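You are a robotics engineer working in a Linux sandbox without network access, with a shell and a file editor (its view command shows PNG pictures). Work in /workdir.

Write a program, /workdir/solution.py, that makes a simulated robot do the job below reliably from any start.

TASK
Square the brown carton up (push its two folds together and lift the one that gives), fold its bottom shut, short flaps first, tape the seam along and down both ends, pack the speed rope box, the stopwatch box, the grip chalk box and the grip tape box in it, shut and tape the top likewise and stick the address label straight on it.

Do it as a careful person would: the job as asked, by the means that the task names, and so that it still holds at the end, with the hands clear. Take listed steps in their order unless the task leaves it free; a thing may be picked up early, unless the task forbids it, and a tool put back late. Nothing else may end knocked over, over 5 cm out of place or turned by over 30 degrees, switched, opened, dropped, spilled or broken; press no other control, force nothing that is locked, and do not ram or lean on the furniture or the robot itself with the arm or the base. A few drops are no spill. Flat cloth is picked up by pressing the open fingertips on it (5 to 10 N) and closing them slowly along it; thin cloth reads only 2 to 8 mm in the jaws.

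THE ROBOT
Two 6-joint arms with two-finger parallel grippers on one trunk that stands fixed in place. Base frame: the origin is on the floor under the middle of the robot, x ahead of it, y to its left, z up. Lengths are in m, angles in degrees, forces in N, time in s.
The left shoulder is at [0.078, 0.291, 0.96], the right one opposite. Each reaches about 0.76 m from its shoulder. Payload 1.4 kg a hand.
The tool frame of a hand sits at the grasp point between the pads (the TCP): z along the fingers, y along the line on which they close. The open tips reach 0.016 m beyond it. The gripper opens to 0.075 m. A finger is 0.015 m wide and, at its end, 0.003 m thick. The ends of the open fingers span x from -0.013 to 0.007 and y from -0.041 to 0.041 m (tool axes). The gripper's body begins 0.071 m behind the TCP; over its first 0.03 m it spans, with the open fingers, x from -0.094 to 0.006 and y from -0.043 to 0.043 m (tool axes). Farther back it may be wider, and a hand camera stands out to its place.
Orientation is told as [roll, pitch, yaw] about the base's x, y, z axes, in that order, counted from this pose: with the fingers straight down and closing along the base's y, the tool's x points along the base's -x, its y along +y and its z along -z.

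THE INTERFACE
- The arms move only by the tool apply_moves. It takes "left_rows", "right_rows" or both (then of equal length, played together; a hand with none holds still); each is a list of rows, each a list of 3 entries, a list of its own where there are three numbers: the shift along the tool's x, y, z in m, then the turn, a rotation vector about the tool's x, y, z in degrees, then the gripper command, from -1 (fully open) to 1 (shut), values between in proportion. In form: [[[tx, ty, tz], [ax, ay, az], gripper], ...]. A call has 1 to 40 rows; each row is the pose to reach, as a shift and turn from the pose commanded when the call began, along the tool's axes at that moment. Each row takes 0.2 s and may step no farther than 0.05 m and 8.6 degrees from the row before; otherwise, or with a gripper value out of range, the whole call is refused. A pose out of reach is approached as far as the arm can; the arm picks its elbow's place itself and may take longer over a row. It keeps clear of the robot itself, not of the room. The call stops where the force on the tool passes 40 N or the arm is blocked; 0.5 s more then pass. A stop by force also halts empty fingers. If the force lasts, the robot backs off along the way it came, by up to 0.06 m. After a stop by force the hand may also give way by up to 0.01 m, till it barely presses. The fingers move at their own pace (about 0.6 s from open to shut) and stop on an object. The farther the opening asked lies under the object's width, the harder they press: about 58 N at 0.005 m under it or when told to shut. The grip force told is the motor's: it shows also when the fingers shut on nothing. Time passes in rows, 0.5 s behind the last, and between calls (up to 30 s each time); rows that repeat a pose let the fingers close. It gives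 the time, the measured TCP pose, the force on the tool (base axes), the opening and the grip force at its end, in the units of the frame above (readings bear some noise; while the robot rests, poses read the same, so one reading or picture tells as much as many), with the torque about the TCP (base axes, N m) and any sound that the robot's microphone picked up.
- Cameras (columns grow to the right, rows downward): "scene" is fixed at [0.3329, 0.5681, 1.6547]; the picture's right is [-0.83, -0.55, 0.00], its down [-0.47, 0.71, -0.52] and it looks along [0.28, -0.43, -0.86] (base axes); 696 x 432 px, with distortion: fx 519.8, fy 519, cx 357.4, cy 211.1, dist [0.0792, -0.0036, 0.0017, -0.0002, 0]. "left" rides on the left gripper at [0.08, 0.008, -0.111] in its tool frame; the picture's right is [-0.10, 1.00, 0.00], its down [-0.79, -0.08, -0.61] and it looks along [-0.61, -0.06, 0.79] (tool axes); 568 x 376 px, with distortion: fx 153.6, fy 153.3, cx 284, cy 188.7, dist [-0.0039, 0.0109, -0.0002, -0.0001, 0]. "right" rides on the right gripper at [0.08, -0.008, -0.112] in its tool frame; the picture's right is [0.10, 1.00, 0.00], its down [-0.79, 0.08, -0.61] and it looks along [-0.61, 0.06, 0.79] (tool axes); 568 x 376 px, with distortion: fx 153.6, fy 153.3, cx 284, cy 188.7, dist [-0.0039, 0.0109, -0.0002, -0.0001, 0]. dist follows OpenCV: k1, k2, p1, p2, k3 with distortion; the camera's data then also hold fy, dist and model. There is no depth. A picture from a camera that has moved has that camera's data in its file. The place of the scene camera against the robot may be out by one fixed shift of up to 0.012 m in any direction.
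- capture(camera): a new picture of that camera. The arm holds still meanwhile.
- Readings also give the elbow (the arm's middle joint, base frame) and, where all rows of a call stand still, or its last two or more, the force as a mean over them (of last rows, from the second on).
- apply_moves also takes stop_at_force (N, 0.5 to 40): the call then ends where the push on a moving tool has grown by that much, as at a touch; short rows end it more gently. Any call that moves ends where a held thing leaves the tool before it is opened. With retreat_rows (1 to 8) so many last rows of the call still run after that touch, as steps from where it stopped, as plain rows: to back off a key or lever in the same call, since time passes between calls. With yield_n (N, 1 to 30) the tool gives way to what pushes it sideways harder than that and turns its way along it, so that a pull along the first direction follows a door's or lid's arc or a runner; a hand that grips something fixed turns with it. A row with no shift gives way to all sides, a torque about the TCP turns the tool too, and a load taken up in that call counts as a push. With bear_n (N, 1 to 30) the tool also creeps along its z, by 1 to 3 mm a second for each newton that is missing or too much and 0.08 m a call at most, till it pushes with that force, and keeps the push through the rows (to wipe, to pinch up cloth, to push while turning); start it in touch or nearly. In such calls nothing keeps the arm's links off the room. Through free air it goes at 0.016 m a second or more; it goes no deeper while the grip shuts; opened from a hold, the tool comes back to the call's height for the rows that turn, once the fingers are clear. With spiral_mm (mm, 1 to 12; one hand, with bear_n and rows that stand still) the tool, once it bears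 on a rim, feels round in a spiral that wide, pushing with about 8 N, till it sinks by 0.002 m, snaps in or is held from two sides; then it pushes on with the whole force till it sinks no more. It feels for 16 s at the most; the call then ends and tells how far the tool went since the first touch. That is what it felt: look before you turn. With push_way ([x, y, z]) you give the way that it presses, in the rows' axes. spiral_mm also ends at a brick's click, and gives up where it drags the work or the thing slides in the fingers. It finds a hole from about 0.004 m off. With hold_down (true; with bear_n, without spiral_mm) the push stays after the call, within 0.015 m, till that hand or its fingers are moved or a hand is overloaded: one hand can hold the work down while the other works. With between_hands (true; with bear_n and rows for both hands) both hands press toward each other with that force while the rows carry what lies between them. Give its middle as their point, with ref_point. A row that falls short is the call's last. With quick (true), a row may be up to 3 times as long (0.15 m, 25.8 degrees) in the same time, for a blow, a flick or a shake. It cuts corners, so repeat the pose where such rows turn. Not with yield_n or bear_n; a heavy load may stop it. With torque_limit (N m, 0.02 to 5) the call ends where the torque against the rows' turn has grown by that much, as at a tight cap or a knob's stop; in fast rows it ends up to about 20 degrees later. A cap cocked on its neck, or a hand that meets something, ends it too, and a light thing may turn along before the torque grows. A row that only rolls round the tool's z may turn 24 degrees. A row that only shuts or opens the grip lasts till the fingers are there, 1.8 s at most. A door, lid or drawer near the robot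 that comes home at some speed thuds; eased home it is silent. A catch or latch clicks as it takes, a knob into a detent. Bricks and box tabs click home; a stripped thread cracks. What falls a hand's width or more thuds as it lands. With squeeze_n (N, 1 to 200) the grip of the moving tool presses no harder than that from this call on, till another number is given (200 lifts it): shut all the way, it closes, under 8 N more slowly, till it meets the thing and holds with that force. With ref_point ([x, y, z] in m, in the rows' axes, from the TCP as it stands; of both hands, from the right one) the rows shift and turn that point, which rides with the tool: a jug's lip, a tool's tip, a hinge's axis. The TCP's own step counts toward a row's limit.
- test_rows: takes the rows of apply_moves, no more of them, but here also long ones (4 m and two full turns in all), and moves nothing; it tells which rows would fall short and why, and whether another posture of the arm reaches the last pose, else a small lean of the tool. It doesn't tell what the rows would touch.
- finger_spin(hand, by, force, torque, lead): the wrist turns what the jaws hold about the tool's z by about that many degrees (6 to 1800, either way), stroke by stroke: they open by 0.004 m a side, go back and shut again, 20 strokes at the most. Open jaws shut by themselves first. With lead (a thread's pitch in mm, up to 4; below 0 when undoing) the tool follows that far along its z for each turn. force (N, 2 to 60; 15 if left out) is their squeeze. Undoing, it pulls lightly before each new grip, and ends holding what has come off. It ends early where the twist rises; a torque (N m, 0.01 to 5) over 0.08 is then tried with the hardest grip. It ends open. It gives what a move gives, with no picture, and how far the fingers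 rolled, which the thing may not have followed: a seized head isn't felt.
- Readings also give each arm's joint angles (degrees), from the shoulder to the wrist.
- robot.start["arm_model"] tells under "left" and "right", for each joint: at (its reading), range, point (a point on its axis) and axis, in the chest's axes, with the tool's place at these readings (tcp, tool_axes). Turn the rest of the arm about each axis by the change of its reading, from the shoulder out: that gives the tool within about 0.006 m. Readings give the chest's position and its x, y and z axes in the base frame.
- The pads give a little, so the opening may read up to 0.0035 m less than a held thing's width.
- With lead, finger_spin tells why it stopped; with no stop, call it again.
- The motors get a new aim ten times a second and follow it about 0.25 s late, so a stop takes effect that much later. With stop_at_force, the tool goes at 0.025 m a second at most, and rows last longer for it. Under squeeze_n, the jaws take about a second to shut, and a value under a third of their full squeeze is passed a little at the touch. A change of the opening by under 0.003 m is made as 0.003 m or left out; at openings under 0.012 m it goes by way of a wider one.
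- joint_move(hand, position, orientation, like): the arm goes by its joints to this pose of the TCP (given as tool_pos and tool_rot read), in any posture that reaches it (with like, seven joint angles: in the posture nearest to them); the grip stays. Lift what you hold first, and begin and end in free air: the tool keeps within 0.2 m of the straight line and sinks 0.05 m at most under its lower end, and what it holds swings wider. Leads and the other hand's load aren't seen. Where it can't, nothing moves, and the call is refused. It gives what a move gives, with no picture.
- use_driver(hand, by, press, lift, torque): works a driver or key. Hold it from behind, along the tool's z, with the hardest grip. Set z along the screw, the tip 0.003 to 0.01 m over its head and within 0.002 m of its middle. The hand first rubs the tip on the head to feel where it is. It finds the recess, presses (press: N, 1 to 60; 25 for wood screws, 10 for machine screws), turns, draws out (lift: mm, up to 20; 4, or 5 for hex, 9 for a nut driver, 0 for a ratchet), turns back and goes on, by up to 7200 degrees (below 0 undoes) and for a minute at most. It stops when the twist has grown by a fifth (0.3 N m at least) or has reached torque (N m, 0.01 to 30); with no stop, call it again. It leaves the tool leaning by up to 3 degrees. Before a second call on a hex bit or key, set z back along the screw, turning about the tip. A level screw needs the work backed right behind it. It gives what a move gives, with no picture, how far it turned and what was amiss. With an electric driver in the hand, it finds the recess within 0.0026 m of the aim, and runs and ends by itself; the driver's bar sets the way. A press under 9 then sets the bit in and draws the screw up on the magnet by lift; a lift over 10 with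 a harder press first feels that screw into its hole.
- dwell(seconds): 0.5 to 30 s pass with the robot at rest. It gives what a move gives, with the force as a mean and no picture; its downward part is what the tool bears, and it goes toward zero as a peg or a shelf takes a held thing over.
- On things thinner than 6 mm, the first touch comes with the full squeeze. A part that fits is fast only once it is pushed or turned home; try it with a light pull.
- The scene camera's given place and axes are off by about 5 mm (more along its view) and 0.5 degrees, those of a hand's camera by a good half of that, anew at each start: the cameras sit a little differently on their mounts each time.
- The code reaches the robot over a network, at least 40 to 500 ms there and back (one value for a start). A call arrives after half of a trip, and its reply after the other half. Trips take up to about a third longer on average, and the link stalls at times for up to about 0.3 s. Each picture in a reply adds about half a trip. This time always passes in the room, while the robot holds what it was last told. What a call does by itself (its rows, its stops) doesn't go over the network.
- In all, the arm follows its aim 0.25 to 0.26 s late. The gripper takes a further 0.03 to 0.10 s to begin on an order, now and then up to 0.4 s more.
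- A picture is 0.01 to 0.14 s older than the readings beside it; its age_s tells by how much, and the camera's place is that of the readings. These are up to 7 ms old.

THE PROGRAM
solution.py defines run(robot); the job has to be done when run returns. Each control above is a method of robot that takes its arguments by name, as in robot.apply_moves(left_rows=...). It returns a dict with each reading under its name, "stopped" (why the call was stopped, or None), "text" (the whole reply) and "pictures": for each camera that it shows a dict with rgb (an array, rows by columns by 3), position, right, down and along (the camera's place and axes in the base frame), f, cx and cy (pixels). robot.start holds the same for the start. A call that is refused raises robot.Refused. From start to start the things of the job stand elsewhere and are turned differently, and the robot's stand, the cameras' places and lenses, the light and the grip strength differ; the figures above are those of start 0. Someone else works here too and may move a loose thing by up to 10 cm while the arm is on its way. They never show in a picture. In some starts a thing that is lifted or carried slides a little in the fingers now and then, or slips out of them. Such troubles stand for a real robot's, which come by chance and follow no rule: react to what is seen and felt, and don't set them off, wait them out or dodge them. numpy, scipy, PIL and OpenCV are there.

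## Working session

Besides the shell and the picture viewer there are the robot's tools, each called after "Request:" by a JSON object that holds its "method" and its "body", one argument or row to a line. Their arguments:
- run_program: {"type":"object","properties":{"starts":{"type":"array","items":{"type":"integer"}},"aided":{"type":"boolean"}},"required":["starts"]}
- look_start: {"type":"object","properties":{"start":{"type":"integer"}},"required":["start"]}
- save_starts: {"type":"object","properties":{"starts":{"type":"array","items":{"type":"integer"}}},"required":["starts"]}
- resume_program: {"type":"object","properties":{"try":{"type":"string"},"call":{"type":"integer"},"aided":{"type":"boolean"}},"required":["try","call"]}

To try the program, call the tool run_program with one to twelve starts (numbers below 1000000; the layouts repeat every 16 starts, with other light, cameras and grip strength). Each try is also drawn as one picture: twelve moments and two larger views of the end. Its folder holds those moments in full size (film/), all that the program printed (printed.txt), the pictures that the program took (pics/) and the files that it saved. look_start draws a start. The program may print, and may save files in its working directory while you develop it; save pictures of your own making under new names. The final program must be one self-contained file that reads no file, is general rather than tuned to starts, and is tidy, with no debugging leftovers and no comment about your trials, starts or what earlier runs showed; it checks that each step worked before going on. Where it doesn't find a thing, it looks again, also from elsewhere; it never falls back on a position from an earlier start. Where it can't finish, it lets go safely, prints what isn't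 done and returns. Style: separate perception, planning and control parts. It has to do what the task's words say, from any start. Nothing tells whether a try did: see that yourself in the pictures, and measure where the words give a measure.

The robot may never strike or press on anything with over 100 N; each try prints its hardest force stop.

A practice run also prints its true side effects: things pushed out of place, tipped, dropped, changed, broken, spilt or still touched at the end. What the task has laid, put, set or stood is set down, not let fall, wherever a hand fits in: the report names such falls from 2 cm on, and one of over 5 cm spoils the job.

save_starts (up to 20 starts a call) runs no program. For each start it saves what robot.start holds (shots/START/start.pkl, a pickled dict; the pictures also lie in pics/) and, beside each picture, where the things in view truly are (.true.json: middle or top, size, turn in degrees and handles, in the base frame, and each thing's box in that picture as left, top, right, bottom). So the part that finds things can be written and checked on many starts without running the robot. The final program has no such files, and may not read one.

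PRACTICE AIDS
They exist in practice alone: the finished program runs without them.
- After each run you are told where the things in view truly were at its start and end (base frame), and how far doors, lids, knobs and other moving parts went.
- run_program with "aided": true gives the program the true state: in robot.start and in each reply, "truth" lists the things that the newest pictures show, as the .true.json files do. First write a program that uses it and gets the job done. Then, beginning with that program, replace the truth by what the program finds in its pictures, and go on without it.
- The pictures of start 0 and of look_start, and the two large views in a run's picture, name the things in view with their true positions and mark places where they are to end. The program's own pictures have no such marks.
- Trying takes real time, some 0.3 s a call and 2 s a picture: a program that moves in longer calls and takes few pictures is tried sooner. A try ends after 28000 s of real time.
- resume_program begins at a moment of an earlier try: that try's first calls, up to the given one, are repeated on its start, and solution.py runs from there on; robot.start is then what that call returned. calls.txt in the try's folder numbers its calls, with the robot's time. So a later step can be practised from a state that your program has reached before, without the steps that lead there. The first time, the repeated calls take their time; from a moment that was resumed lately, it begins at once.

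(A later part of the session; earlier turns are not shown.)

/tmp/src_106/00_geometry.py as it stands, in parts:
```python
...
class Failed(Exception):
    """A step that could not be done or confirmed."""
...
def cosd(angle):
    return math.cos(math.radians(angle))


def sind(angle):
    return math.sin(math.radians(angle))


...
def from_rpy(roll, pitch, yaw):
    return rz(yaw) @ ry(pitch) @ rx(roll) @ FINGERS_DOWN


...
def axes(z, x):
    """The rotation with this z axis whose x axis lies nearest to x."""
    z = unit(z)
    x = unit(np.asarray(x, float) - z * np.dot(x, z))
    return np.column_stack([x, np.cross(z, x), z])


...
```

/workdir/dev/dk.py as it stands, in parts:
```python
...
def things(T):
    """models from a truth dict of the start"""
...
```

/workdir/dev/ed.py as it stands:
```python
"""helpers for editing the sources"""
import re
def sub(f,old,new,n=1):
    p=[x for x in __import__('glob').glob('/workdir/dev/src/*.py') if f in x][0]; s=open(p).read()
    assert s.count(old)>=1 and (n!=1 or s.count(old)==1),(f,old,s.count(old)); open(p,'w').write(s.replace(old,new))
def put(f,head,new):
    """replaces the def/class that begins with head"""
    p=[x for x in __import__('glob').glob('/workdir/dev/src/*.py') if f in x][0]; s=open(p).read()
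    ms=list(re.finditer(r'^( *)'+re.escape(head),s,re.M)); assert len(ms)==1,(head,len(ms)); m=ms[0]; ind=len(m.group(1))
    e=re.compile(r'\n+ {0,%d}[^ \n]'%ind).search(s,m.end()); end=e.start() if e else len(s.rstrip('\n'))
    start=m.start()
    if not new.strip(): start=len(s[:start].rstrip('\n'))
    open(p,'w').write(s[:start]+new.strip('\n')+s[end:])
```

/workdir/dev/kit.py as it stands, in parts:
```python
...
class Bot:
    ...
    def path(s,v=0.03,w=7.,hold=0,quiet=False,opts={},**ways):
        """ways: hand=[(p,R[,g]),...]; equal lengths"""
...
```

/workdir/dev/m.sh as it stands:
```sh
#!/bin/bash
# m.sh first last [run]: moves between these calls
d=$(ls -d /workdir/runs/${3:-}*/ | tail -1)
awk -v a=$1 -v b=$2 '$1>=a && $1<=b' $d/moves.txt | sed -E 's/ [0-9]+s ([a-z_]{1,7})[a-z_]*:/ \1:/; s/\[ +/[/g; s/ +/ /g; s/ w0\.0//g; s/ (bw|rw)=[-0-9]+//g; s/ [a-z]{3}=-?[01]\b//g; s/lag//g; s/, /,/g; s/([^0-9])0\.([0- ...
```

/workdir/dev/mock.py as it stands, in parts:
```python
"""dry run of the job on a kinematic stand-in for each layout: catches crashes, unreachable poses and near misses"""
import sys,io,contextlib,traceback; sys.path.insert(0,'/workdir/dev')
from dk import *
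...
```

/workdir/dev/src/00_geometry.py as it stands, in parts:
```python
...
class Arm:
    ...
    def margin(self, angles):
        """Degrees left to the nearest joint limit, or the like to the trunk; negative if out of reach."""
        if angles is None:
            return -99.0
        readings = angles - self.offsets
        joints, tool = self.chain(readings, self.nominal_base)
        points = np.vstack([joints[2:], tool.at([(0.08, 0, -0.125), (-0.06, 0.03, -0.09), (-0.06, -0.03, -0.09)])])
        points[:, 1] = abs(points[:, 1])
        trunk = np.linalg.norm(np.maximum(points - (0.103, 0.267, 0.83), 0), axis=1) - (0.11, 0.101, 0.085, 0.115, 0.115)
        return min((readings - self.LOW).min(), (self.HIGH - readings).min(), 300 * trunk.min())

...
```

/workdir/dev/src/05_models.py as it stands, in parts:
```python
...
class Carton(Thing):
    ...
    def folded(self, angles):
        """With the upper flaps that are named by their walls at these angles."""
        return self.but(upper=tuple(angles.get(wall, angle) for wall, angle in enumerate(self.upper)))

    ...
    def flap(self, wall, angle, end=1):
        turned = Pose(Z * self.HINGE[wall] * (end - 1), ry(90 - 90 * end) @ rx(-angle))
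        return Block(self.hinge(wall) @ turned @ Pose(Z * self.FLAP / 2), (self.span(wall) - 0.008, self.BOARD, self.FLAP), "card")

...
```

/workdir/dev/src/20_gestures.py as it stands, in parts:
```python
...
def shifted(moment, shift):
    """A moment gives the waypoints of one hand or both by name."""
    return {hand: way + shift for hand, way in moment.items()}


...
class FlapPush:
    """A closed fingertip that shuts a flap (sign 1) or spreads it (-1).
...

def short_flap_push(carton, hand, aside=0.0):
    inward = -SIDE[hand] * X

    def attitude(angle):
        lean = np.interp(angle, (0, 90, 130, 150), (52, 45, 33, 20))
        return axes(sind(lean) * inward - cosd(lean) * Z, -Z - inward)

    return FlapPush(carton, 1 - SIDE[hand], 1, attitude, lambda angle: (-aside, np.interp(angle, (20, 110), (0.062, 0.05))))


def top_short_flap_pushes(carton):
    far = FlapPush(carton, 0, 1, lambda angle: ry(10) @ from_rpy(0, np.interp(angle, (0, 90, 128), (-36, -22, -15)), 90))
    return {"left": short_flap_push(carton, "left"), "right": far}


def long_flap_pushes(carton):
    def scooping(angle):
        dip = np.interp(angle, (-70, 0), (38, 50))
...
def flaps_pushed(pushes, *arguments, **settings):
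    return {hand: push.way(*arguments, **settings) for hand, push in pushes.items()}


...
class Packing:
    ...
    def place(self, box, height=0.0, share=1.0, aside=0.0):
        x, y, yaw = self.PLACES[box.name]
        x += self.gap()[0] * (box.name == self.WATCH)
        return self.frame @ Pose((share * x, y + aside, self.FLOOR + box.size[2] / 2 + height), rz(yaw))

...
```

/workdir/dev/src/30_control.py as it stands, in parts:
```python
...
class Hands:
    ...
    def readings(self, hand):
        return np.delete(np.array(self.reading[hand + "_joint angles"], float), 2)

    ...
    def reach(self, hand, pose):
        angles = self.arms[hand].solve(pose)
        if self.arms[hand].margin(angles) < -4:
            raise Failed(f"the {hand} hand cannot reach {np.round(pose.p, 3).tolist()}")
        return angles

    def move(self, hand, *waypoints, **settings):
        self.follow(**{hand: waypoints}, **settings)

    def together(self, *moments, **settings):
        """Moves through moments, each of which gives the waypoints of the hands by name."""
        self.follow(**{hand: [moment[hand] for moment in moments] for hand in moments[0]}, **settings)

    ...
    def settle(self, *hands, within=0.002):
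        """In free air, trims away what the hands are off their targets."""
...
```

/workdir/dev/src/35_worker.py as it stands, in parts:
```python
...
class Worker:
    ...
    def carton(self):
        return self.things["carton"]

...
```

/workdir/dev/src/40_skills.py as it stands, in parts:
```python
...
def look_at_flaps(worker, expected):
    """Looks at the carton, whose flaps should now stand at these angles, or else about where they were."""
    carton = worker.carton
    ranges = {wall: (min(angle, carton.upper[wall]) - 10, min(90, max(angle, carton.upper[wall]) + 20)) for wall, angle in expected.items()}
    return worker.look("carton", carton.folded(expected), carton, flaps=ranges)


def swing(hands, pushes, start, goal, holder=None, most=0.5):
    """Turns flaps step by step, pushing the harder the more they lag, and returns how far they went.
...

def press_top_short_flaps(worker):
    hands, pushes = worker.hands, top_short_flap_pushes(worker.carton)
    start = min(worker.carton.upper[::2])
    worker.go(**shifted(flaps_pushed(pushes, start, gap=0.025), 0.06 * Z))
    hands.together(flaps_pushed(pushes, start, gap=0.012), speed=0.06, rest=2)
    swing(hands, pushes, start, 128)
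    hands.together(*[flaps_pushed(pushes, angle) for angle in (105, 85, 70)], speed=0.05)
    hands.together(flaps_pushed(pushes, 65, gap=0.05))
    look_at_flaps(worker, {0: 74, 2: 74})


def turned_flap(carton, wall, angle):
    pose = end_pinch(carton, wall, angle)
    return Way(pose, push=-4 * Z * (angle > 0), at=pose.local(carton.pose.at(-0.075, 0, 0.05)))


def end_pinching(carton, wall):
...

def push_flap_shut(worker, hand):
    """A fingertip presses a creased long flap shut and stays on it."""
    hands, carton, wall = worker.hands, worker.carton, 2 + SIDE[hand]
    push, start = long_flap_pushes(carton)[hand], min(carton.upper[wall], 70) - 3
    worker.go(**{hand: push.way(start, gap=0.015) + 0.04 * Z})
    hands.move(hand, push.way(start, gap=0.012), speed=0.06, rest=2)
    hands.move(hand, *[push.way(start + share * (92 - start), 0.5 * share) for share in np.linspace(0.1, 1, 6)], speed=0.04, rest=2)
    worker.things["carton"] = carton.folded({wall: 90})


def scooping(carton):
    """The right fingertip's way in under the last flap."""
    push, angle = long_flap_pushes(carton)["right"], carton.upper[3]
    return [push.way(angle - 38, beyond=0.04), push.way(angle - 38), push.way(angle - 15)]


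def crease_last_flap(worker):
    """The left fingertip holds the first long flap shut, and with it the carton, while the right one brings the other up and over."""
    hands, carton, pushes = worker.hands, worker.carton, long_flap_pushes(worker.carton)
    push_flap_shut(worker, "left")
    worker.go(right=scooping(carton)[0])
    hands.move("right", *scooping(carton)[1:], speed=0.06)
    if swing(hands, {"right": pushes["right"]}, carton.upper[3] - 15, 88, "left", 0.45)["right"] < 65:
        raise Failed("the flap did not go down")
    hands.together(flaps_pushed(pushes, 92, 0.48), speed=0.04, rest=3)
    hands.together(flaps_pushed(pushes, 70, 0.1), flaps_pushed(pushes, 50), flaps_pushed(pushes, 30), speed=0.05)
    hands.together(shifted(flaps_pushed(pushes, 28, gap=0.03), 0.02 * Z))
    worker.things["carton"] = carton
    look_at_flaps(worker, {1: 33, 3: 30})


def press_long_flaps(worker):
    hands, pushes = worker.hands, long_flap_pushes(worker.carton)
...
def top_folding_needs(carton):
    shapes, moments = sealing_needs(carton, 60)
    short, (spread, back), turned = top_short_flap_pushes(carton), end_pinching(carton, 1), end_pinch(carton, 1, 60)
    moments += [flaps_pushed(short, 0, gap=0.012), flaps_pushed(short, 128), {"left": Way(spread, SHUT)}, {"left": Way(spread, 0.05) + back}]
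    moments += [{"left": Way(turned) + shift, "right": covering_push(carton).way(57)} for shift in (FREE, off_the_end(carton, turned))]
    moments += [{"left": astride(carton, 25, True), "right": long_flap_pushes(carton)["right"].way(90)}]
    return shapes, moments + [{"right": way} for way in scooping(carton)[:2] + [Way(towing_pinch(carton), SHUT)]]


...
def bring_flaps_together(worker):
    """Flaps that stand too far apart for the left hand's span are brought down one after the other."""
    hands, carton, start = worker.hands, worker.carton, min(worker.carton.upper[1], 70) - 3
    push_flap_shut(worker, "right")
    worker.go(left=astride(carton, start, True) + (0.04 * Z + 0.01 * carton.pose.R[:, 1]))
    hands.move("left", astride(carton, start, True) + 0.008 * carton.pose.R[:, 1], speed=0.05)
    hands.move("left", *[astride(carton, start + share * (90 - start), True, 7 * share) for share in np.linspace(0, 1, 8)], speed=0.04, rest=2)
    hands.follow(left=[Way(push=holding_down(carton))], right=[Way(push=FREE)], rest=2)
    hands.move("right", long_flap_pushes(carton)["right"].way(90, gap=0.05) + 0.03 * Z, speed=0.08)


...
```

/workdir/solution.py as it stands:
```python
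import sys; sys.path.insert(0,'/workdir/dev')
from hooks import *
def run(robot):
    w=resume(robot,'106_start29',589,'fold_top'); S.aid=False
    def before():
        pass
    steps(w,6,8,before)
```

```bash
cd /workdir/dev; cat > /tmp/e3.py <<'F'
import sys; sys.path.insert(0,'/workdir/dev')
from ed import *
sub('00_','''"""Degrees left to the nearest joint limit, or the like to the trunk; negative if out of reach."""''',
'''"""Degrees left to the nearest joint limit, or the like to the trunk and to a straight elbow; negative if out of reach."""''')
sub('00_','''(self.HIGH - readings).min(), 300 * trunk.min())''','''(self.HIGH - readings).min(), 300 * trunk.min(), (readings[2] - 27) / 3)''')
put('20_','def short_flap_push','''
def short_flap_spot(angle, aside=0.0):
    return -aside, np.interp(angle, (20, 110), (0.062, 0.05))


def short_flap_push(carton, hand, aside=0.0):
    inward = -SIDE[hand] * X

    def attitude(angle):
        lean = np.interp(angle, (0, 90, 130, 150), (52, 45, 33, 20))
        return axes(sind(lean) * inward - cosd(lean) * Z, -Z - inward)

    return FlapPush(carton, 1 - SIDE[hand], 1, attitude, functools.partial(short_flap_spot, aside=aside))
''')
put('20_','def top_short_flap_pushes','''
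def top_short_flap_pushes(carton):
    def from_the_side(angle):
        return ry(10) @ from_rpy(0, np.interp(angle, (0, 90, 128), (-36, -22, -15)), 90)

    return {"left": short_flap_push(carton, "left"), "right": FlapPush(carton, 0, 1, from_the_side, short_flap_spot)}
''')
put('40_','def press_top_short_flaps','''
def press_top_short_flaps(worker):
    """The hands fold the short flaps against each other; on one that is folded already, a hand holds the carton in place."""
    hands, pushes = worker.hands, top_short_flap_pushes(worker.carton)
    starts = {hand: worker.carton.upper[1 - SIDE[hand]] for hand in HANDS}
    holder = next((hand for hand in HANDS if starts[hand] > 45), None)
    worker.go(**{hand: push.way(starts[hand], gap=0.025) + 0.06 * Z for hand, push in pushes.items()})
    hands.together({hand: push.way(starts[hand], gap=0.012) for hand, push in pushes.items()}, speed=0.06, rest=2)
    hands.settle(*HANDS, within=0.004)
    if holder:
        hands.move(holder, pushes[holder].way(80, 0.15), pushes[holder].way(105, 0.3), speed=0.04)
    swing(hands, {hand: push for hand, push in pushes.items() if hand != holder}, min(starts.values()), 128, holder)
    hands.together(*[flaps_pushed(pushes, angle) for angle in (105, 85, 70)], speed=0.05)
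    hands.together(flaps_pushed(pushes, 65, gap=0.05))
    look_at_flaps(worker, {0: 74, 2: 74})
''')
F
python /tmp/e3.py; export OMP_NUM_THREADS=1; (python mock.py 'range(0,8)' > /tmp/m0.txt 2>&1 &  python mock.py 'range(8,16)' > /tmp/m1.txt 2>&1; wait); cat /tmp/m0.txt /tmp/m1.txt | cut -c1-250 | grep -v '^ *$'
```

```text
== 0 ok calls 527 rows 5870 pics 114 19s
   F:rope(0.68,0.25) F:chal(0.76,0.11) D:chal(0.76,0.11) F:chal(0.71,0.20)
== 1 ok calls 543 rows 5985 pics 116 34s
   Fpre:tape(0.63,-0.08) Fpre:tape(0.56,0.08) lay_g/gun_ tape(0.46,-0.46,46) 0.6
== 2 ok calls 511 rows 5627 pics 112 26s
   F:tape(0.62,0.08)
   play:653 apart -1
== 3 ok calls 537 rows 5946 pics 116 48s
   Fpre:chal(0.71,-0.03) Dpre:chal(0.71,-0.03) Fpre:stop(0.39,0.18) F:chal(0.69,0.04) F:tape(0.64,0.22) [slack take_box:782 -9]
== 4 ok calls 532 rows 5880 pics 114 58s
   Fpre:stop(0.51,0.11) bring/tumb (0.47,-0.09,0) 0.7 tumbl/tumb (0.47,-0.09,0) 0.7 F:chal(0.69,0.21) F:tape(0.68,0.11)
== 5 ok calls 530 rows 5805 pics 114 45s
   Fpre:chal(0.52,0.19) bring/squa (0.42,-0.08,-96) 0.7 bring/top_ (0.47,-0.07,-41) 0.5
   play:653 apart -14
== 6 ok calls 522 rows 5711 pics 114 63s
   Fpre:stop(0.33,0.20) bring/top_ (0.49,-0.10,-41) 0.7
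   play:653 apart -1
== 7 ok calls 522 rows 5758 pics 112 21s
   [slack take_box:782 -8] bring/top_ (0.49,-0.07,-36) 0.6
== 8 ok calls 545 rows 5910 pics 122 49s
   Fpre:rope(0.42,0.37) bring/top_ (0.52,-0.01,-31) 0.3
   play:653 apart -1
== 9 ok calls 549 rows 5953 pics 118 81s
   Fpre:chal(0.47,0.18) Fpre:tape(0.59,0.13) Fpre:stop(0.31,0.20) bring/top_ (0.49,-0.07,-36) 0.5
== 10 ok calls 558 rows 6079 pics 120 30s
   Fpre:tape(0.69,-0.05) Fpre:tape(0.67,0.01) Fpre:tape(0.51,0.22) Fpre:rope(0.39,0.16)
== 11 ok calls 540 rows 5892 pics 116 30s
   Fpre:tape(0.71,-0.07) F:chal(0.71,0.20) F:tape(0.64,0.04) [slack take_box:782 -9]
== 12 ok calls 549 rows 5992 pics 118 77s
   Fpre:chal(0.51,0.07) spot/asid tape(0.52,0.24,0) 0.7 Fpre:tape(0.60,-0.26) spot/asid tape(0.52,0.24,0) 0.7 Fpre:tape(0.59,-0.08) spot/asid tape(0.57,0.23,0) 0.6 Fpre:tape(0.51,0.06) bring/squa (0.42,-0.20,-109) 0.5
== 13 ok calls 536 rows 5846 pics 114 51s
   Fpre:tape(0.52,0.22) bring/top_ (0.50,-0.02,-31) 0.4
== 14 ok calls 568 rows 6268 pics 126 40s
   Fpre:rope(0.46,0.23) F:chal(0.62,0.14) F:tape(0.75,0.13) D:tape(0.75,0.13) F:tape(0.65,0.16) F:stop(0.71,0.25) D:stop(0.71,0.25) F:stop(0.63,0.20)
== 15 ok calls 531 rows 5893 pics 114 43s
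   Fpre:chal(0.54,0.09) F:tape(0.67,0.20) [slack take_box:782 -8]
```

Request:
{"method": "resume_program", "body": {
  "try": "106_start29",
  "call": 589,
  "aided": true
}}

```text
start 29: the program ran to its end; ended at 1872 s after 131 calls; force stops 0; side effects: none; picture: runs/110_start29/film.png
truly, at the start (base frame, m): brown carton middle [0.402, 0.04, 0.724], turned -74.0 degrees; speed rope box middle [0.36, 0.389, 0.738], turned -102.0 degrees; brown carton inside top [0.361, 0.029, 0.8], turned -74.0 degrees; stopwatch box middle [0.279, 0.241, 0.734], turned -53.0 degrees; grip chalk box middle [0.454, 0.314, 0.738], turned -107.0 degrees; grip tape box middle [0.518, 0.232, 0.737], turned 2.0 degrees; address label middle [0.62, -0.181, 0.795], turned -97.0 degrees; brown carton back bottom flap middle [0.359, -0.128, 0.733], turned to 0.0 degrees (shut 90.0, open 0.0); brown carton front bottom flap middle [0.319, 0.017, 0.724], turned to 0.0 degrees (shut 90.0, open 0.0); brown carton left bottom flap middle [0.315, 0.042, 0.73], turned to 0.0 degrees (shut 90.0, open 0.0); brown carton right bottom flap middle [0.37, -0.151, 0.726], turned to -0.0 degrees (shut 90.0, open 0.0); brown carton left wall middle [0.395, 0.064, 0.73], turned to 2.0 degrees (shut 90.0, open 0.0); brown carton left top flap middle [0.474, 0.087, 0.73], turned to 0.0 degrees (shut 90.0, open 0.0); brown carton back wall middle [0.443, -0.104, 0.733], turned to 178.0 degrees (shut 90.0, open 0.0); brown carton right wall middle [0.449, -0.128, 0.726], turned to 2.0 degrees (shut 90.0, open 0.0); brown carton front top flap middle [0.485, 0.064, 0.724], turned to 0.0 degrees (shut 90.0, open 0.0)
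truly, at the end (base frame, m): brown carton middle [0.453, -0.088, 0.772], turned 153.0 degrees; address label middle [0.62, -0.181, 0.795], turned -97.0 degrees; brown carton right top flap middle [0.43, 0.011, 0.816], turned to 90.0 degrees (shut 90.0, open 0.0); brown carton back top flap middle [0.502, 0.016, 0.82], turned to 90.3 degrees (shut 90.0, open 0.0); brown carton front top flap middle [0.47, -0.054, 0.82], turned to 90.3 degrees (shut 90.0, open 0.0); brown carton right wall middle [0.395, 0.027, 0.772], turned to 88.4 degrees (shut 90.0, open 0.0); brown carton left top flap middle [0.542, -0.048, 0.816], turned to 90.0 degrees (shut 90.0, open 0.0); brown carton back wall middle [0.519, 0.051, 0.772], turned to 91.6 degrees (shut 90.0, open 0.0); label feeder middle [0.66, -0.187, 0.757], turned -97.0 degrees; brown carton left wall middle [0.577, -0.065, 0.772], turned to 88.4 degrees (shut 90.0, open 0.0); red tape gun middle [0.469, -0.39, 0.749], turned 61.0 degrees; carton leaflet middle [0.744, 0.208, 0.853], turned -87.0 degrees
truly, parts that move: brown carton back bottom flap turns from 90 (shut) to 0 (open) degrees: 0 at the start, 0 to 90 on the way, 90 at the end; brown carton front bottom flap turns from 90 (shut) to 0 (open) degrees: 0 at the start, 0 to 90 on the way, 90 at the end; brown carton left bottom flap turns from 90 (shut) to 0 (open) degrees: 0 at the start, 0 to 89.7 on the way, 89.7 at the end; brown carton right bottom flap turns from 90 (shut) to 0 (open) degrees: -0 at the start, -0 to 89.7 on the way, 89.7 at the end; brown carton left wall turns from 90 (shut) to 0 (open) degrees: 2 at the start, 2 to 88.4 on the way, 88.4 at the end; brown carton left top flap turns from 90 (shut) to 0 (open) degrees: 0 at the start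, 0 to 128.5 on the way, 90 at the end; brown carton back wall turns from 90 (shut) to 0 (open) degrees: 178 at the start, 91.6 to 178 on the way, 91.6 at the end; brown carton right wall turns from 90 (shut) to 0 (open) degrees: 2 at the start, 2 to 88.4 on the way, 88.4 at the end
DONE
```

```bash
cd /workdir/dev; grep -v "heard: rip" ../runs/110_start29/trace.txt | cut -c1-220; ./m.sh 603 700 110_start29 | cut -c1-170
```

```text
589 1484s fold_top
 589 1484s tow (0.487,-0.020,0.772) y-31 zz1.0 sh91 up[-1 -69 -2 -65] 2
    ~603 carton 2v (0.481,-0.026,0.772) y-32 zz1.0 sh92 up[0 -68 -0 -68] sup0.59 ERR -1,-1,-0 y0.0 t0 sh0 up[0 -0 -0 -0] 0.7s 
 603 1534s press_top_short_flaps
    ~624 carton 2v (0.478,-0.025,0.772) y-34 zz1.0 sh92 up[69 -67 70 -67] sup0.53 ERR -2,0,-0 y-0.4 t0 sh1 up[1 1 -1 0] 1.8s 
 624 1586s crease_spread_flap
  624 1586s turn_long_flap 1 60
    ~644 carton 2v (0.478,-0.031,0.772) y-33 zz1.0 sh91 up[83 30 76 -69] sup0.48 ERR 1,-4,-0 y-0.1 t0 sh-0 up[1 -0 -11 -1] 1.8s 
 644 1650s crease_last_flap
  644 1650s push_flap_shut left
    ~667 carton 2v (0.482,-0.033,0.772) y-28 zz1.0 sh91 up[83 37 76 28] sup0.67 ERR 2,0,-0 y0.4 t0 sh-0 up[-4 -2 -12 -4] 1.6s 
667 1702s tape_seam
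 667 1702s lay_gun_ready
 668 1709s hold_flaps_shut
  668 1709s bring_flaps_together
   668 1709s push_flap_shut right
    ~681 carton 3v (0.481,-0.034,0.772) y-29 zz1.0 sh92 up[90 91 90 90] sup0.64 ERR 1,-1,-0 y-0.2 t0 sh0 up[0 0 -0 -0] 0.8s 
 681 1744s take_gun
    ~684 tape gun 1v (0.453,-0.405,0.749) y58 sup0.73 ERR 4,-4,0 y0.6 t0 0.3s 
 688 1765s run_gun_along
    ~692 cargo tape gun moved [3. 0. 1.] [ 0. -1.  0.] sup0.41 ERR(tool) [2. 2. 3.] tilt 91 mine 92
   !! 703 apply_moves None ['heard: snap']
 706 1834s put_gun (0.453,-0.405,0.749) y58
    ~715 tape gun 1v (0.455,-0.405,0.749) y60 sup0.77 ERR 3,-1,0 y0.5 t0 0.4s 
   ~720 carton 2v (0.478,-0.034,0.772) y-28 zz1.0 sh92 up[90 91 90 89] sup0.57 ERR -1,-1,-0 y0.2 t0 sh-0 up[-0 0 -0 -1] 0.5s 
   ~720 judge_tape True
720 end
604 press_t:418 l [1 3 2] F[-1 1 1] | [.451,-.078,.772] y150 t90 btf=-68 ftf=-67 lw=88
605 press_t:418 r [-1 5 6] F[2 2 -4] | [.451,-.078,.772] y150 t90 btf=-68 ftf=-67 lw=88
606 press_t:419 l [-2 1 -1] F[-1 1 1] r [0 1 2] F[0 1 -1] | [.451,-.078,.772] y150 t90 btf=-68 ftf=-67 lw=88
607 swing:360 l [3 -4 6] F[1 -1 1] r [-4 8 10] F[-3 2 0] | [.449,-.077,.772] y149 t90 btf=-68 ftf=-67 ltf=9 lw=88 rtf=12
608 swing:360 l [15 -13 18] F[4 -3 -1] r [-5 12 9] F[-4 3 0] | [.447,-.077,.772] y149 t90 btf=-68 ftf=-67 ltf=13 lw=88 rtf=13
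609 swing:360 l [2 -4 7] F[2 -1 1] r [-6 12 9] F[-4 4 -2] | [.447,-.077,.772] y148 t90 btf=-68 ftf=-67 ltf=16 lw=88 rtf=24
610 swing:360 l [4 -4 5] F[4 -2 -2] r [-1 9 11] F[-4 3 -1] | [.447,-.077,.772] y148 t90 btf=-68 ftf=-67 ltf=32 lw=88 rtf=35
611 swing:360 l [4 -3 3] F[4 -3 -5] r [0 7 14] F[-4 2 -1] | [.447,-.077,.772] y148 t90 btf=-68 ftf=-67 ltf=55 lw=88 rtf=47
612 swing:360 l [2 -2 3] F[3 -1 -4] r [-5 11 4] F[-2 3 -5] | [.447,-.077,.772] y148 t90 btf=-68 ftf=-67 ltf=62 lw=88 rtf=63
613 swing:360 l [2 -1 2] F[1 0 -5] r [-4 10 4] F[-1 2 -5] | [.447,-.077,.772] y148 t90 btf=-68 ftf=-67 ltf=78 lw=88 rtf=78
614 swing:360 l [4 -4 8] F[-1 1 -4] r [-2 9 4] F[0 1 -4] | [.447,-.077,.772] y148 t90 btf=-68 ftf=-67 ltf=94 lw=88 rtf=104
615 swing:360 l [5 -4 6] F[-2 2 -2] r [-2 10 1] F[1 1 -6] | [.447,-.077,.772] y148 t90 btf=-68 ftf=-67 ltf=112 lw=88 rtf=125
616 swing:360 l [0 -1 1] F[-2 1 -2] r [-3 11 -1] F[2 1 -8] | [.447,-.077,.772] y148 t90 btf=-67 ftf=-67 ltf=128 lw=88 rtf=130
617 press_t:424 l [1 2 1] F[-1 1 1] r [0 1 5] F[0 0 0] | [.447,-.077,.772] y148 t90 btf=-67 ftf=-67 ltf=76 lw=88 rtf=74
618 press_t:425 l [4 -1 5] F[1 0 0] r [0 0 -3] F[1 1 -2] | [.447,-.077,.772] y148 t90 btf=-67 ftf=-67 ltf=68 lw=88 rtf=71
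619 look_at:345 r [8 2 2] F[1 0 0] | [.447,-.077,.772] y148 t90 btf=-67 ftf=-67 ltf=68 lw=88 rtf=71
620 look_at:345 l [0 -7 3] F[0 -1 0] | [.447,-.077,.772] y148 t90 btf=-67 ftf=-67 ltf=68 lw=88 rtf=71
622 look_at:345 l [5 -4 -2] F[1 0 -2] | [.447,-.077,.772] y148 t90 btf=-67 ftf=-67 ltf=68 lw=88 rtf=71
623 look_at:345 r [0 0 1] F[-1 0 1] | [.447,-.077,.772] y148 t90 btf=-67 ftf=-67 ltf=68 lw=88 rtf=71
625 turn_lo:443 l [1 2 -1] F[-1 1 0] w49.7 | [.447,-.077,.772] y148 t90 btf=-67 ftf=-67 ltf=68 lw=88 rtf=71
626 turn_lo:443 l [0 0 -1] F[0 0 0] w49.7 | [.447,-.077,.772] y148 t90 btf=-67 ftf=-67 ltf=68 lw=88 rtf=71
627 turn_lo:443 l [1 0 0] F[0 0 0] w2.9 | [.447,-.077,.772] y148 t90 btf=-66 ftf=-67 ltf=68 lw=88 rtf=71
628 turn_lo:445 l [2 0 1] F[0 0 0] w2.9 | [.447,-.078,.772] y149 t90 ftf=-67 ltf=68 lw=88 rtf=71
629 turn_lo:448 r [1 2 1] F[0 0 -1] w74.8 | [.447,-.078,.772] y149 t90 ftf=-67 ltf=68 lw=88 rtf=71
630 turn_lo:449 r [3 3 2] F[0 0 -2] w74.7 | [.447,-.078,.772] y149 t90 ftf=-67 ltf=92 lw=88 rtf=93
631 turn_lo:451 l [1 1 0] F[2 0 -5] w2.9 | [.446,-.078,.772] y149 t90 btf=21 ftf=-67 ltf=93 lw=88 rtf=93
632 turn_lo:451 l [1 0 0] F[1 0 -4] w2.9 | [.446,-.078,.772] y149 t90 btf=40 ftf=-67 ltf=94 lw=88 rtf=94
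633 turn_lo:451 l [0 0 0] F[0 0 -4] w2.9 | [.446,-.078,.772] y149 t90 btf=60 ftf=-67 ltf=94 lw=88 rtf=95
634 turn_lo:453 r [4 3 5] F[-1 -1 3] w74.8 | [.446,-.078,.772] y149 t90 btf=60 ftf=-67 ltf=87 lw=88 rtf=89
635 crease_:475 r [1 2 4] F[-1 -1 -2] | [.446,-.078,.772] y149 t90 btf=61 ftf=-67 ltf=87 lw=88 rtf=89
636 crease_:476 l [0 0 -1] F[1 0 -1] w12.0 | [.446,-.078,.772] y149 t90 btf=64 ftf=-67 ltf=87 lw=88 rtf=89
637 crease_:476 l [1 1 -2] F[1 0 -1] w11.9 | [.445,-.078,.772] y149 t90 btf=66 ftf=-67 ltf=87 lw=88 rtf=89
638 crease_:477 r [4 0 1] F[1 1 -11] | [.444,-.079,.772] y149 t90 btf=90 ftf=-67 ltf=90 lw=88 rtf=90
639 crease_:478 r [-1 3 -3] F[1 2 -4] | [.444,-.079,.772] y149 t90 btf=30 ftf=-67 ltf=82 lw=88 rtf=87
641 look_at:345 l [3 -2 0] F[1 0 0] w11.9 | [.444,-.079,.772] y149 t90 btf=30 ftf=-67 ltf=82 lw=88 rtf=87
642 look_at:345 r [-1 -2 1] F[0 0 0] | [.444,-.079,.772] y149 t90 btf=30 ftf=-67 ltf=82 lw=88 rtf=87
645 push_fl:487 r [3 3 -2] F[1 0 -2] | [.444,-.079,.772] y149 t90 btf=30 ftf=-67 ltf=82 lw=88 rtf=87
646 push_fl:487 l [0 1 4] F[-1 1 2] | [.444,-.079,.772] y149 t90 btf=30 ftf=-67 ltf=82 lw=88 rtf=87
647 push_fl:488 l [-1 1 0] F[0 0 0] | [.444,-.079,.772] y149 t90 btf=30 ftf=-67 ltf=82 lw=88 rtf=87
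648 push_fl:489 l [-6 1 -4] F[0 0 -10] | [.443,-.092,.772] y150 t90 btf=90 ftf=-67 ltf=90 lw=88 rtf=90
649 crease_:503 r [0 0 1] F[-1 -1 2] | [.443,-.092,.772] y150 t90 btf=90 ftf=-67 ltf=90 lw=88 rtf=90
650 crease_:504 r [0 6 4] F[1 2 -1] | [.453,-.088,.772] y153 t90 btf=90 ftf=-54 ltf=90 rtf=90
651 swing:360 l [1 7 -3] F[-1 1 -9] r [-5 -3 -8] F[1 1 0] | [.453,-.088,.772] y153 t90 btf=90 ftf=-41 ltf=90 rtf=90
652 swing:360 l [2 8 -3] F[0 1 -10] r [-2 0 0] F[1 1 0] | [.453,-.088,.772] y153 t90 btf=90 ftf=-33 ltf=90 rtf=90
653 swing:360 l [6 10 -3] F[0 1 -9] r [0 1 1] F[1 1 1] | [.453,-.088,.772] y153 t90 btf=90 ftf=-25 ltf=90 rtf=90
654 swing:360 l [7 13 -3] F[-1 2 -8] r [0 0 3] F[1 2 1] | [.453,-.088,.772] y153 t90 btf=90 ftf=-15 ltf=90 rtf=90
655 swing:360 l [10 13 -3] F[0 1 -9] r [1 1 3] F[1 2 0] | [.453,-.088,.772] y153 t90 btf=90 ftf=-6 ltf=90 rtf=90
656 swing:360 l [12 14 -3] F[0 1 -10] r [0 2 2] F[2 2 -1] | [.453,-.088,.772] y153 t90 btf=90 ftf=5 ltf=90 rtf=90
657 swing:360 l [12 14 -3] F[0 1 -10] r [-1 0 1] F[1 2 -1] | [.453,-.088,.772] y153 t90 btf=90 ftf=19 ltf=90 rtf=90
658 swing:360 l [9 10 -3] F[1 -1 -11] r [3 2 5] F[1 2 -1] | [.453,-.088,.772] y153 t90 btf=90 ftf=33 ltf=90 lw=88 rtf=90
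659 swing:360 l [8 8 -3] F[1 -2 -12] r [4 2 4] F[1 2 -2] | [.453,-.088,.772] y153 t90 btf=90 ftf=48 ltf=90 lw=88 rtf=90
660 swing:360 l [4 7 -3] F[1 0 -11] r [5 3 2] F[2 2 -4] | [.453,-.088,.772] y153 t90 btf=90 ftf=59 ltf=90 lw=88 rtf=90
661 swing:360 l [-1 4 -3] F[1 0 -11] r [6 4 0] F[2 2 -4] | [.453,-.088,.772] y153 t90 btf=90 ftf=72 ltf=90 lw=88 rtf=90
662 swing:360 l [-6 2 -3] F[0 0 -10] r [6 3 0] F[2 2 -5] | [.453,-.088,.772] y153 t90 btf=90 ftf=84 ltf=90 lw=88 rtf=90
663 crease_:507 l [-7 2 -4] F[0 0 -10] r [6 3 1] F[1 1 -10] | [.453,-.088,.772] y153 t90 btf=90 ftf=90 ltf=90 lw=88 rtf=90
664 crease_:508 l [4 -4 7] F[1 -1 0] r [2 0 5] F[0 -1 1] | [.453,-.088,.772] y153 t90 btf=39 ftf=34 ltf=87 lw=88 rtf=88
665 crease_:509 l [3 -4 5] F[1 -1 0] r [2 1 4] F[0 0 1] | [.453,-.088,.772] y153 t90 btf=39 ftf=32 ltf=87 lw=88 rtf=88
668 act:683 r [1 1 3] F[0 0 1] | [.453,-.088,.772] y153 t90 btf=39 ftf=32 ltf=87 lw=88 rtf=88
669 push_fl:487 r [0 -2 3] F[-1 -1 2] | [.453,-.088,.772] y153 t90 btf=39 ftf=32 ltf=87 lw=88 rtf=88
670 push_fl:488 r [-1 -1 2] F[0 -1 1] | [.453,-.088,.772] y153 t90 btf=39 ftf=32 ltf=87 lw=88 rtf=88
671 push_fl:489 r [0 3 1] F[0 0 -10] | [.453,-.088,.772] y153 t90 btf=39 ftf=90 ltf=90 lw=88 rtf=90
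672 bring_f:622 l [1 3 5] F[-2 1 2] w74.9 | [.453,-.088,.772] y153 t90 btf=39 ftf=90 ltf=90 lw=88 rtf=90
673 bring_f:623 l [0 3 0] F[-1 1 1] w74.9 | [.453,-.088,.772] y153 t90 btf=39 ftf=90 ltf=90 lw=88 rtf=90
674 bring_f:624 l [5 3 -2] F[2 -1 -10] w46.9 | [.453,-.088,.772] y153 t90 btf=90 ftf=90 ltf=90 lw=88 rtf=90
675 bring_f:625 l [6 3 -3] F[5 -2 -19] w46.8 r [-3 -1 -5] F[0 1 -1] | [.453,-.088,.772] y153 t90 btf=90 ftf=90 ltf=90 lw=88 rtf=90
676 bring_f:626 r [3 3 7] F[1 1 -1] | [.453,-.088,.772] y153 t90 btf=90 ftf=90 ltf=90 lw=88 rtf=90
678 hold_fl:643 r [-1 -1 1] F[0 0 0] | [.453,-.088,.772] y153 t90 btf=90 ftf=90 ltf=90 lw=88 rtf=90
680 hold_fl:643 r [-4 3 -1] F[0 0 0] | [.453,-.088,.772] y153 t90 btf=90 ftf=90 ltf=90 lw=88 rtf=90
682 take_gu:585 r [0 1 2] F[0 0 0] w60.4 | [.453,-.088,.772] y153 t90 btf=90 ftf=90 ltf=90 lw=88 rtf=90
683 take_gu:585 r [0 1 2] F[0 0 0] w60.4 | [.453,-.088,.772] y153 t90 btf=90 ftf=90 ltf=90 lw=88 rtf=90
685 take_gu:585 r [0 1 0] F[1 0 -1] w60.4 | [.453,-.088,.772] y153 t90 btf=90 ftf=90 ltf=90 lw=88 rtf=90
686 take_gu:585 r [2 1 2] F[0 0 0] w60.4 | [.453,-.088,.772] y153 t90 btf=90 ftf=90 ltf=90 lw=88 rtf=90
687 take_gu:585 r [2 1 2] F[0 0 0] w21.8 | [.453,-.088,.772] y153 t90 btf=90 ftf=90 ltf=90 lw=88 rtf=90
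688 act:686 r [1 -1 4] F[0 0 1] w21.8 | gun[4 0 -2] r-0 t0 [.453,-.088,.772] y153 t90 btf=90 ftf=90 ltf=90 lw=88 rtf=90
689 run_gun:656 r [21 96 -16] F[-3 -2 4] w21.8 | gun[5 0 2] r0 t86 [.453,-.088,.772] y153 t90 btf=90 ftf=90 ltf=90 lw=88 rtf=90
690 run_gun:656 r [-3 0 -1] F[0 0 -1] w21.8 | gun[1 0 1] r0 t91 [.453,-.088,.772] y153 t90 btf=90 ftf=90 ltf=90 lw=88 rtf=90
693 play:653 l [5 3 -3] F[5 -2 -19] w46.8 r [3 0 3] F[1 0 0] w21.8 | gun[2 0 -1] r0 t89 [.453,-.088,.772] y153 t90 btf=90 ftf=90 ltf=90 lw=88 rtf=90
694 play:653 l [4 3 -4] F[7 -3 -19] w46.8 r [-1 -3 -2] F[-9 0 -3] w21.8 | gun[6 0 4] r1 t91 [.453,-.088,.772] y153 t90 btf=90 ftf=90 ltf=90 lw=88 rtf=90
695 play:653 l [6 4 -2] F[5 -2 -19] w46.8 r [-8 -1 -5] F[-1 -1 -1] w21.8 | gun[5 0 2] r0 t91 [.453,-.088,.772] y153 t90 btf=90 ftf=90 ltf=90 lw=88 rtf=90
696 play:653 l [5 5 -3] F[5 -2 -19] w46.8 r [-1 -3 -1] F[-3 -1 -4] w21.8 | gun[5 0 2] r0 t90 [.453,-.088,.772] y153 t90 btf=90 ftf=90 ltf=90 lw=88 rtf=90
697 run_gun:662 l [3 -2 4] F[0 -1 0] w.6 | gun[4 0 1] r-0 t90 [.453,-.088,.772] y153 t90 btf=90 ftf=90 ltf=90 lw=88 rtf=90
698 run_gun:664 l [4 -2 -4] F[1 -2 -13] | gun[5 0 2] r-0 t90 [.453,-.088,.772] y153 t90 btf=90 ftf=90 ltf=90 lw=88 rtf=90
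699 play:653 l [4 -1 -4] F[1 -2 -13] r [-2 0 -4] F[-1 -1 0] w21.8 | gun[4 0 0] r0 t91 [.453,-.088,.772] y153 t90 btf=90 ftf=90 ltf=90 lw=88 rtf=90
700 play:653 l [4 0 -5] F[-1 0 -13] r [0 1 -1] F[4 -1 0] w21.8 | gun[2 0 -1] r-0 t89 [.453,-.088,.772] y153 t90 btf=90 ftf=90 ltf=90 lw=88 rtf=90
```

```bash
cd /workdir/dev; cat > /tmp/e4.py <<'F'
import sys; sys.path.insert(0,'/workdir/dev')
from ed import *
put('40_','def push_flap_shut','''
def flap_shutting(carton, hand):
    """A fingertip's way from above to a creased long flap, and on with it until it is shut."""
    push, start = long_flap_pushes(carton)[hand], min(carton.upper[2 + SIDE[hand]], 70) - 3
    shutting = [push.way(start + share * (92 - start), 0.5 * share) for share in np.linspace(0.1, 1, 6)]
    return [push.way(start, gap=0.015) + 0.04 * Z, push.way(start, gap=0.012)] + shutting
''')
put('40_','def scooping(carton','''
def flap_scooping(carton):
    """The right fingertip's way in under the last flap."""
    push, angle = long_flap_pushes(carton)["right"], carton.upper[3]
    return [push.way(angle - 38, beyond=0.04), push.way(angle - 38), push.way(angle - 15)]
''')
put('40_','def crease_last_flap','''
def crease_last_flap(worker):
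    """The right fingertip brings the last flap up and over, while the left one presses the first flap shut and so holds the carton."""
    hands, carton, pushes = worker.hands, worker.carton, long_flap_pushes(worker.carton)
    (above, before, touching, *shutting), (outside, under, at) = flap_shutting(carton, "left"), flap_scooping(carton)
    worker.go(left=above, right=outside)
    hands.together({"left": before, "right": under}, {"left": touching, "right": at}, speed=0.05)
    swing(hands, {"right": pushes["right"]}, min(carton.upper[3] - 15, -20), -5, most=0.25)
    hands.move("left", *shutting, speed=0.04, rest=2)
    if swing(hands, {"right": pushes["right"]}, -5, 88, "left", 0.45)["right"] < 65:
        raise Failed("the flap did not go down")
    hands.together(flaps_pushed(pushes, 92, 0.48), speed=0.04, rest=3)
    hands.together(flaps_pushed(pushes, 70, 0.1), flaps_pushed(pushes, 50), flaps_pushed(pushes, 30), speed=0.05)
    hands.together(shifted(flaps_pushed(pushes, 28, gap=0.03), 0.02 * Z))
    look_at_flaps(worker, {1: 37, 3: 31})
''')
sub('40_','''for way in scooping(carton)[:2]''','''for way in flap_scooping(carton)[:2]''')
sub('40_','''    push_flap_shut(worker, "right")
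''','''    above, *shutting = flap_shutting(carton, "right")
    worker.go(right=above)
    hands.move("right", *shutting, speed=0.04, rest=2)
    worker.things["carton"] = carton.folded({3: 90})
''')
F
python /tmp/e4.py; export OMP_NUM_THREADS=1; (python mock.py '[2,7]' & python mock.py '[0,11]'; wait) 2>&1 | cut -c1-200; rm -rf /tmp/src_111; cp -r src /tmp/src_111; printf "import sys; sys.path.insert(0,'/workdir/dev')\nfrom hooks import *\ndef run(robot): full(robot)\n" > ../solution.py; df -h /workdir | tail -1; free -m | head -2
```

```text
== 0 ok calls 524 rows 5847 pics 114 15s
   F:rope(0.68,0.25) F:chal(0.76,0.11) D:chal(0.76,0.11) F:chal(0.71,0.20)
   
== 2 ok calls 508 rows 5612 pics 112 21s
   F:tape(0.62,0.08)
   play:654 apart -1
== 7 ok calls 519 rows 5734 pics 112 19s
   [slack take_box:783 -8] bring/top_ (0.49,-0.07,-36) 0.6
   
== 11 ok calls 538 rows 5881 pics 116 25s
   Fpre:tape(0.71,-0.07) F:chal(0.71,0.20) F:tape(0.64,0.04) [slack take_box:783 -9]
   
/dev/vda        252G  9.1G   73G  12% /
               total        used        free      shared  buff/cache   available
Mem:            3984         336        3413          13         476        3647
```

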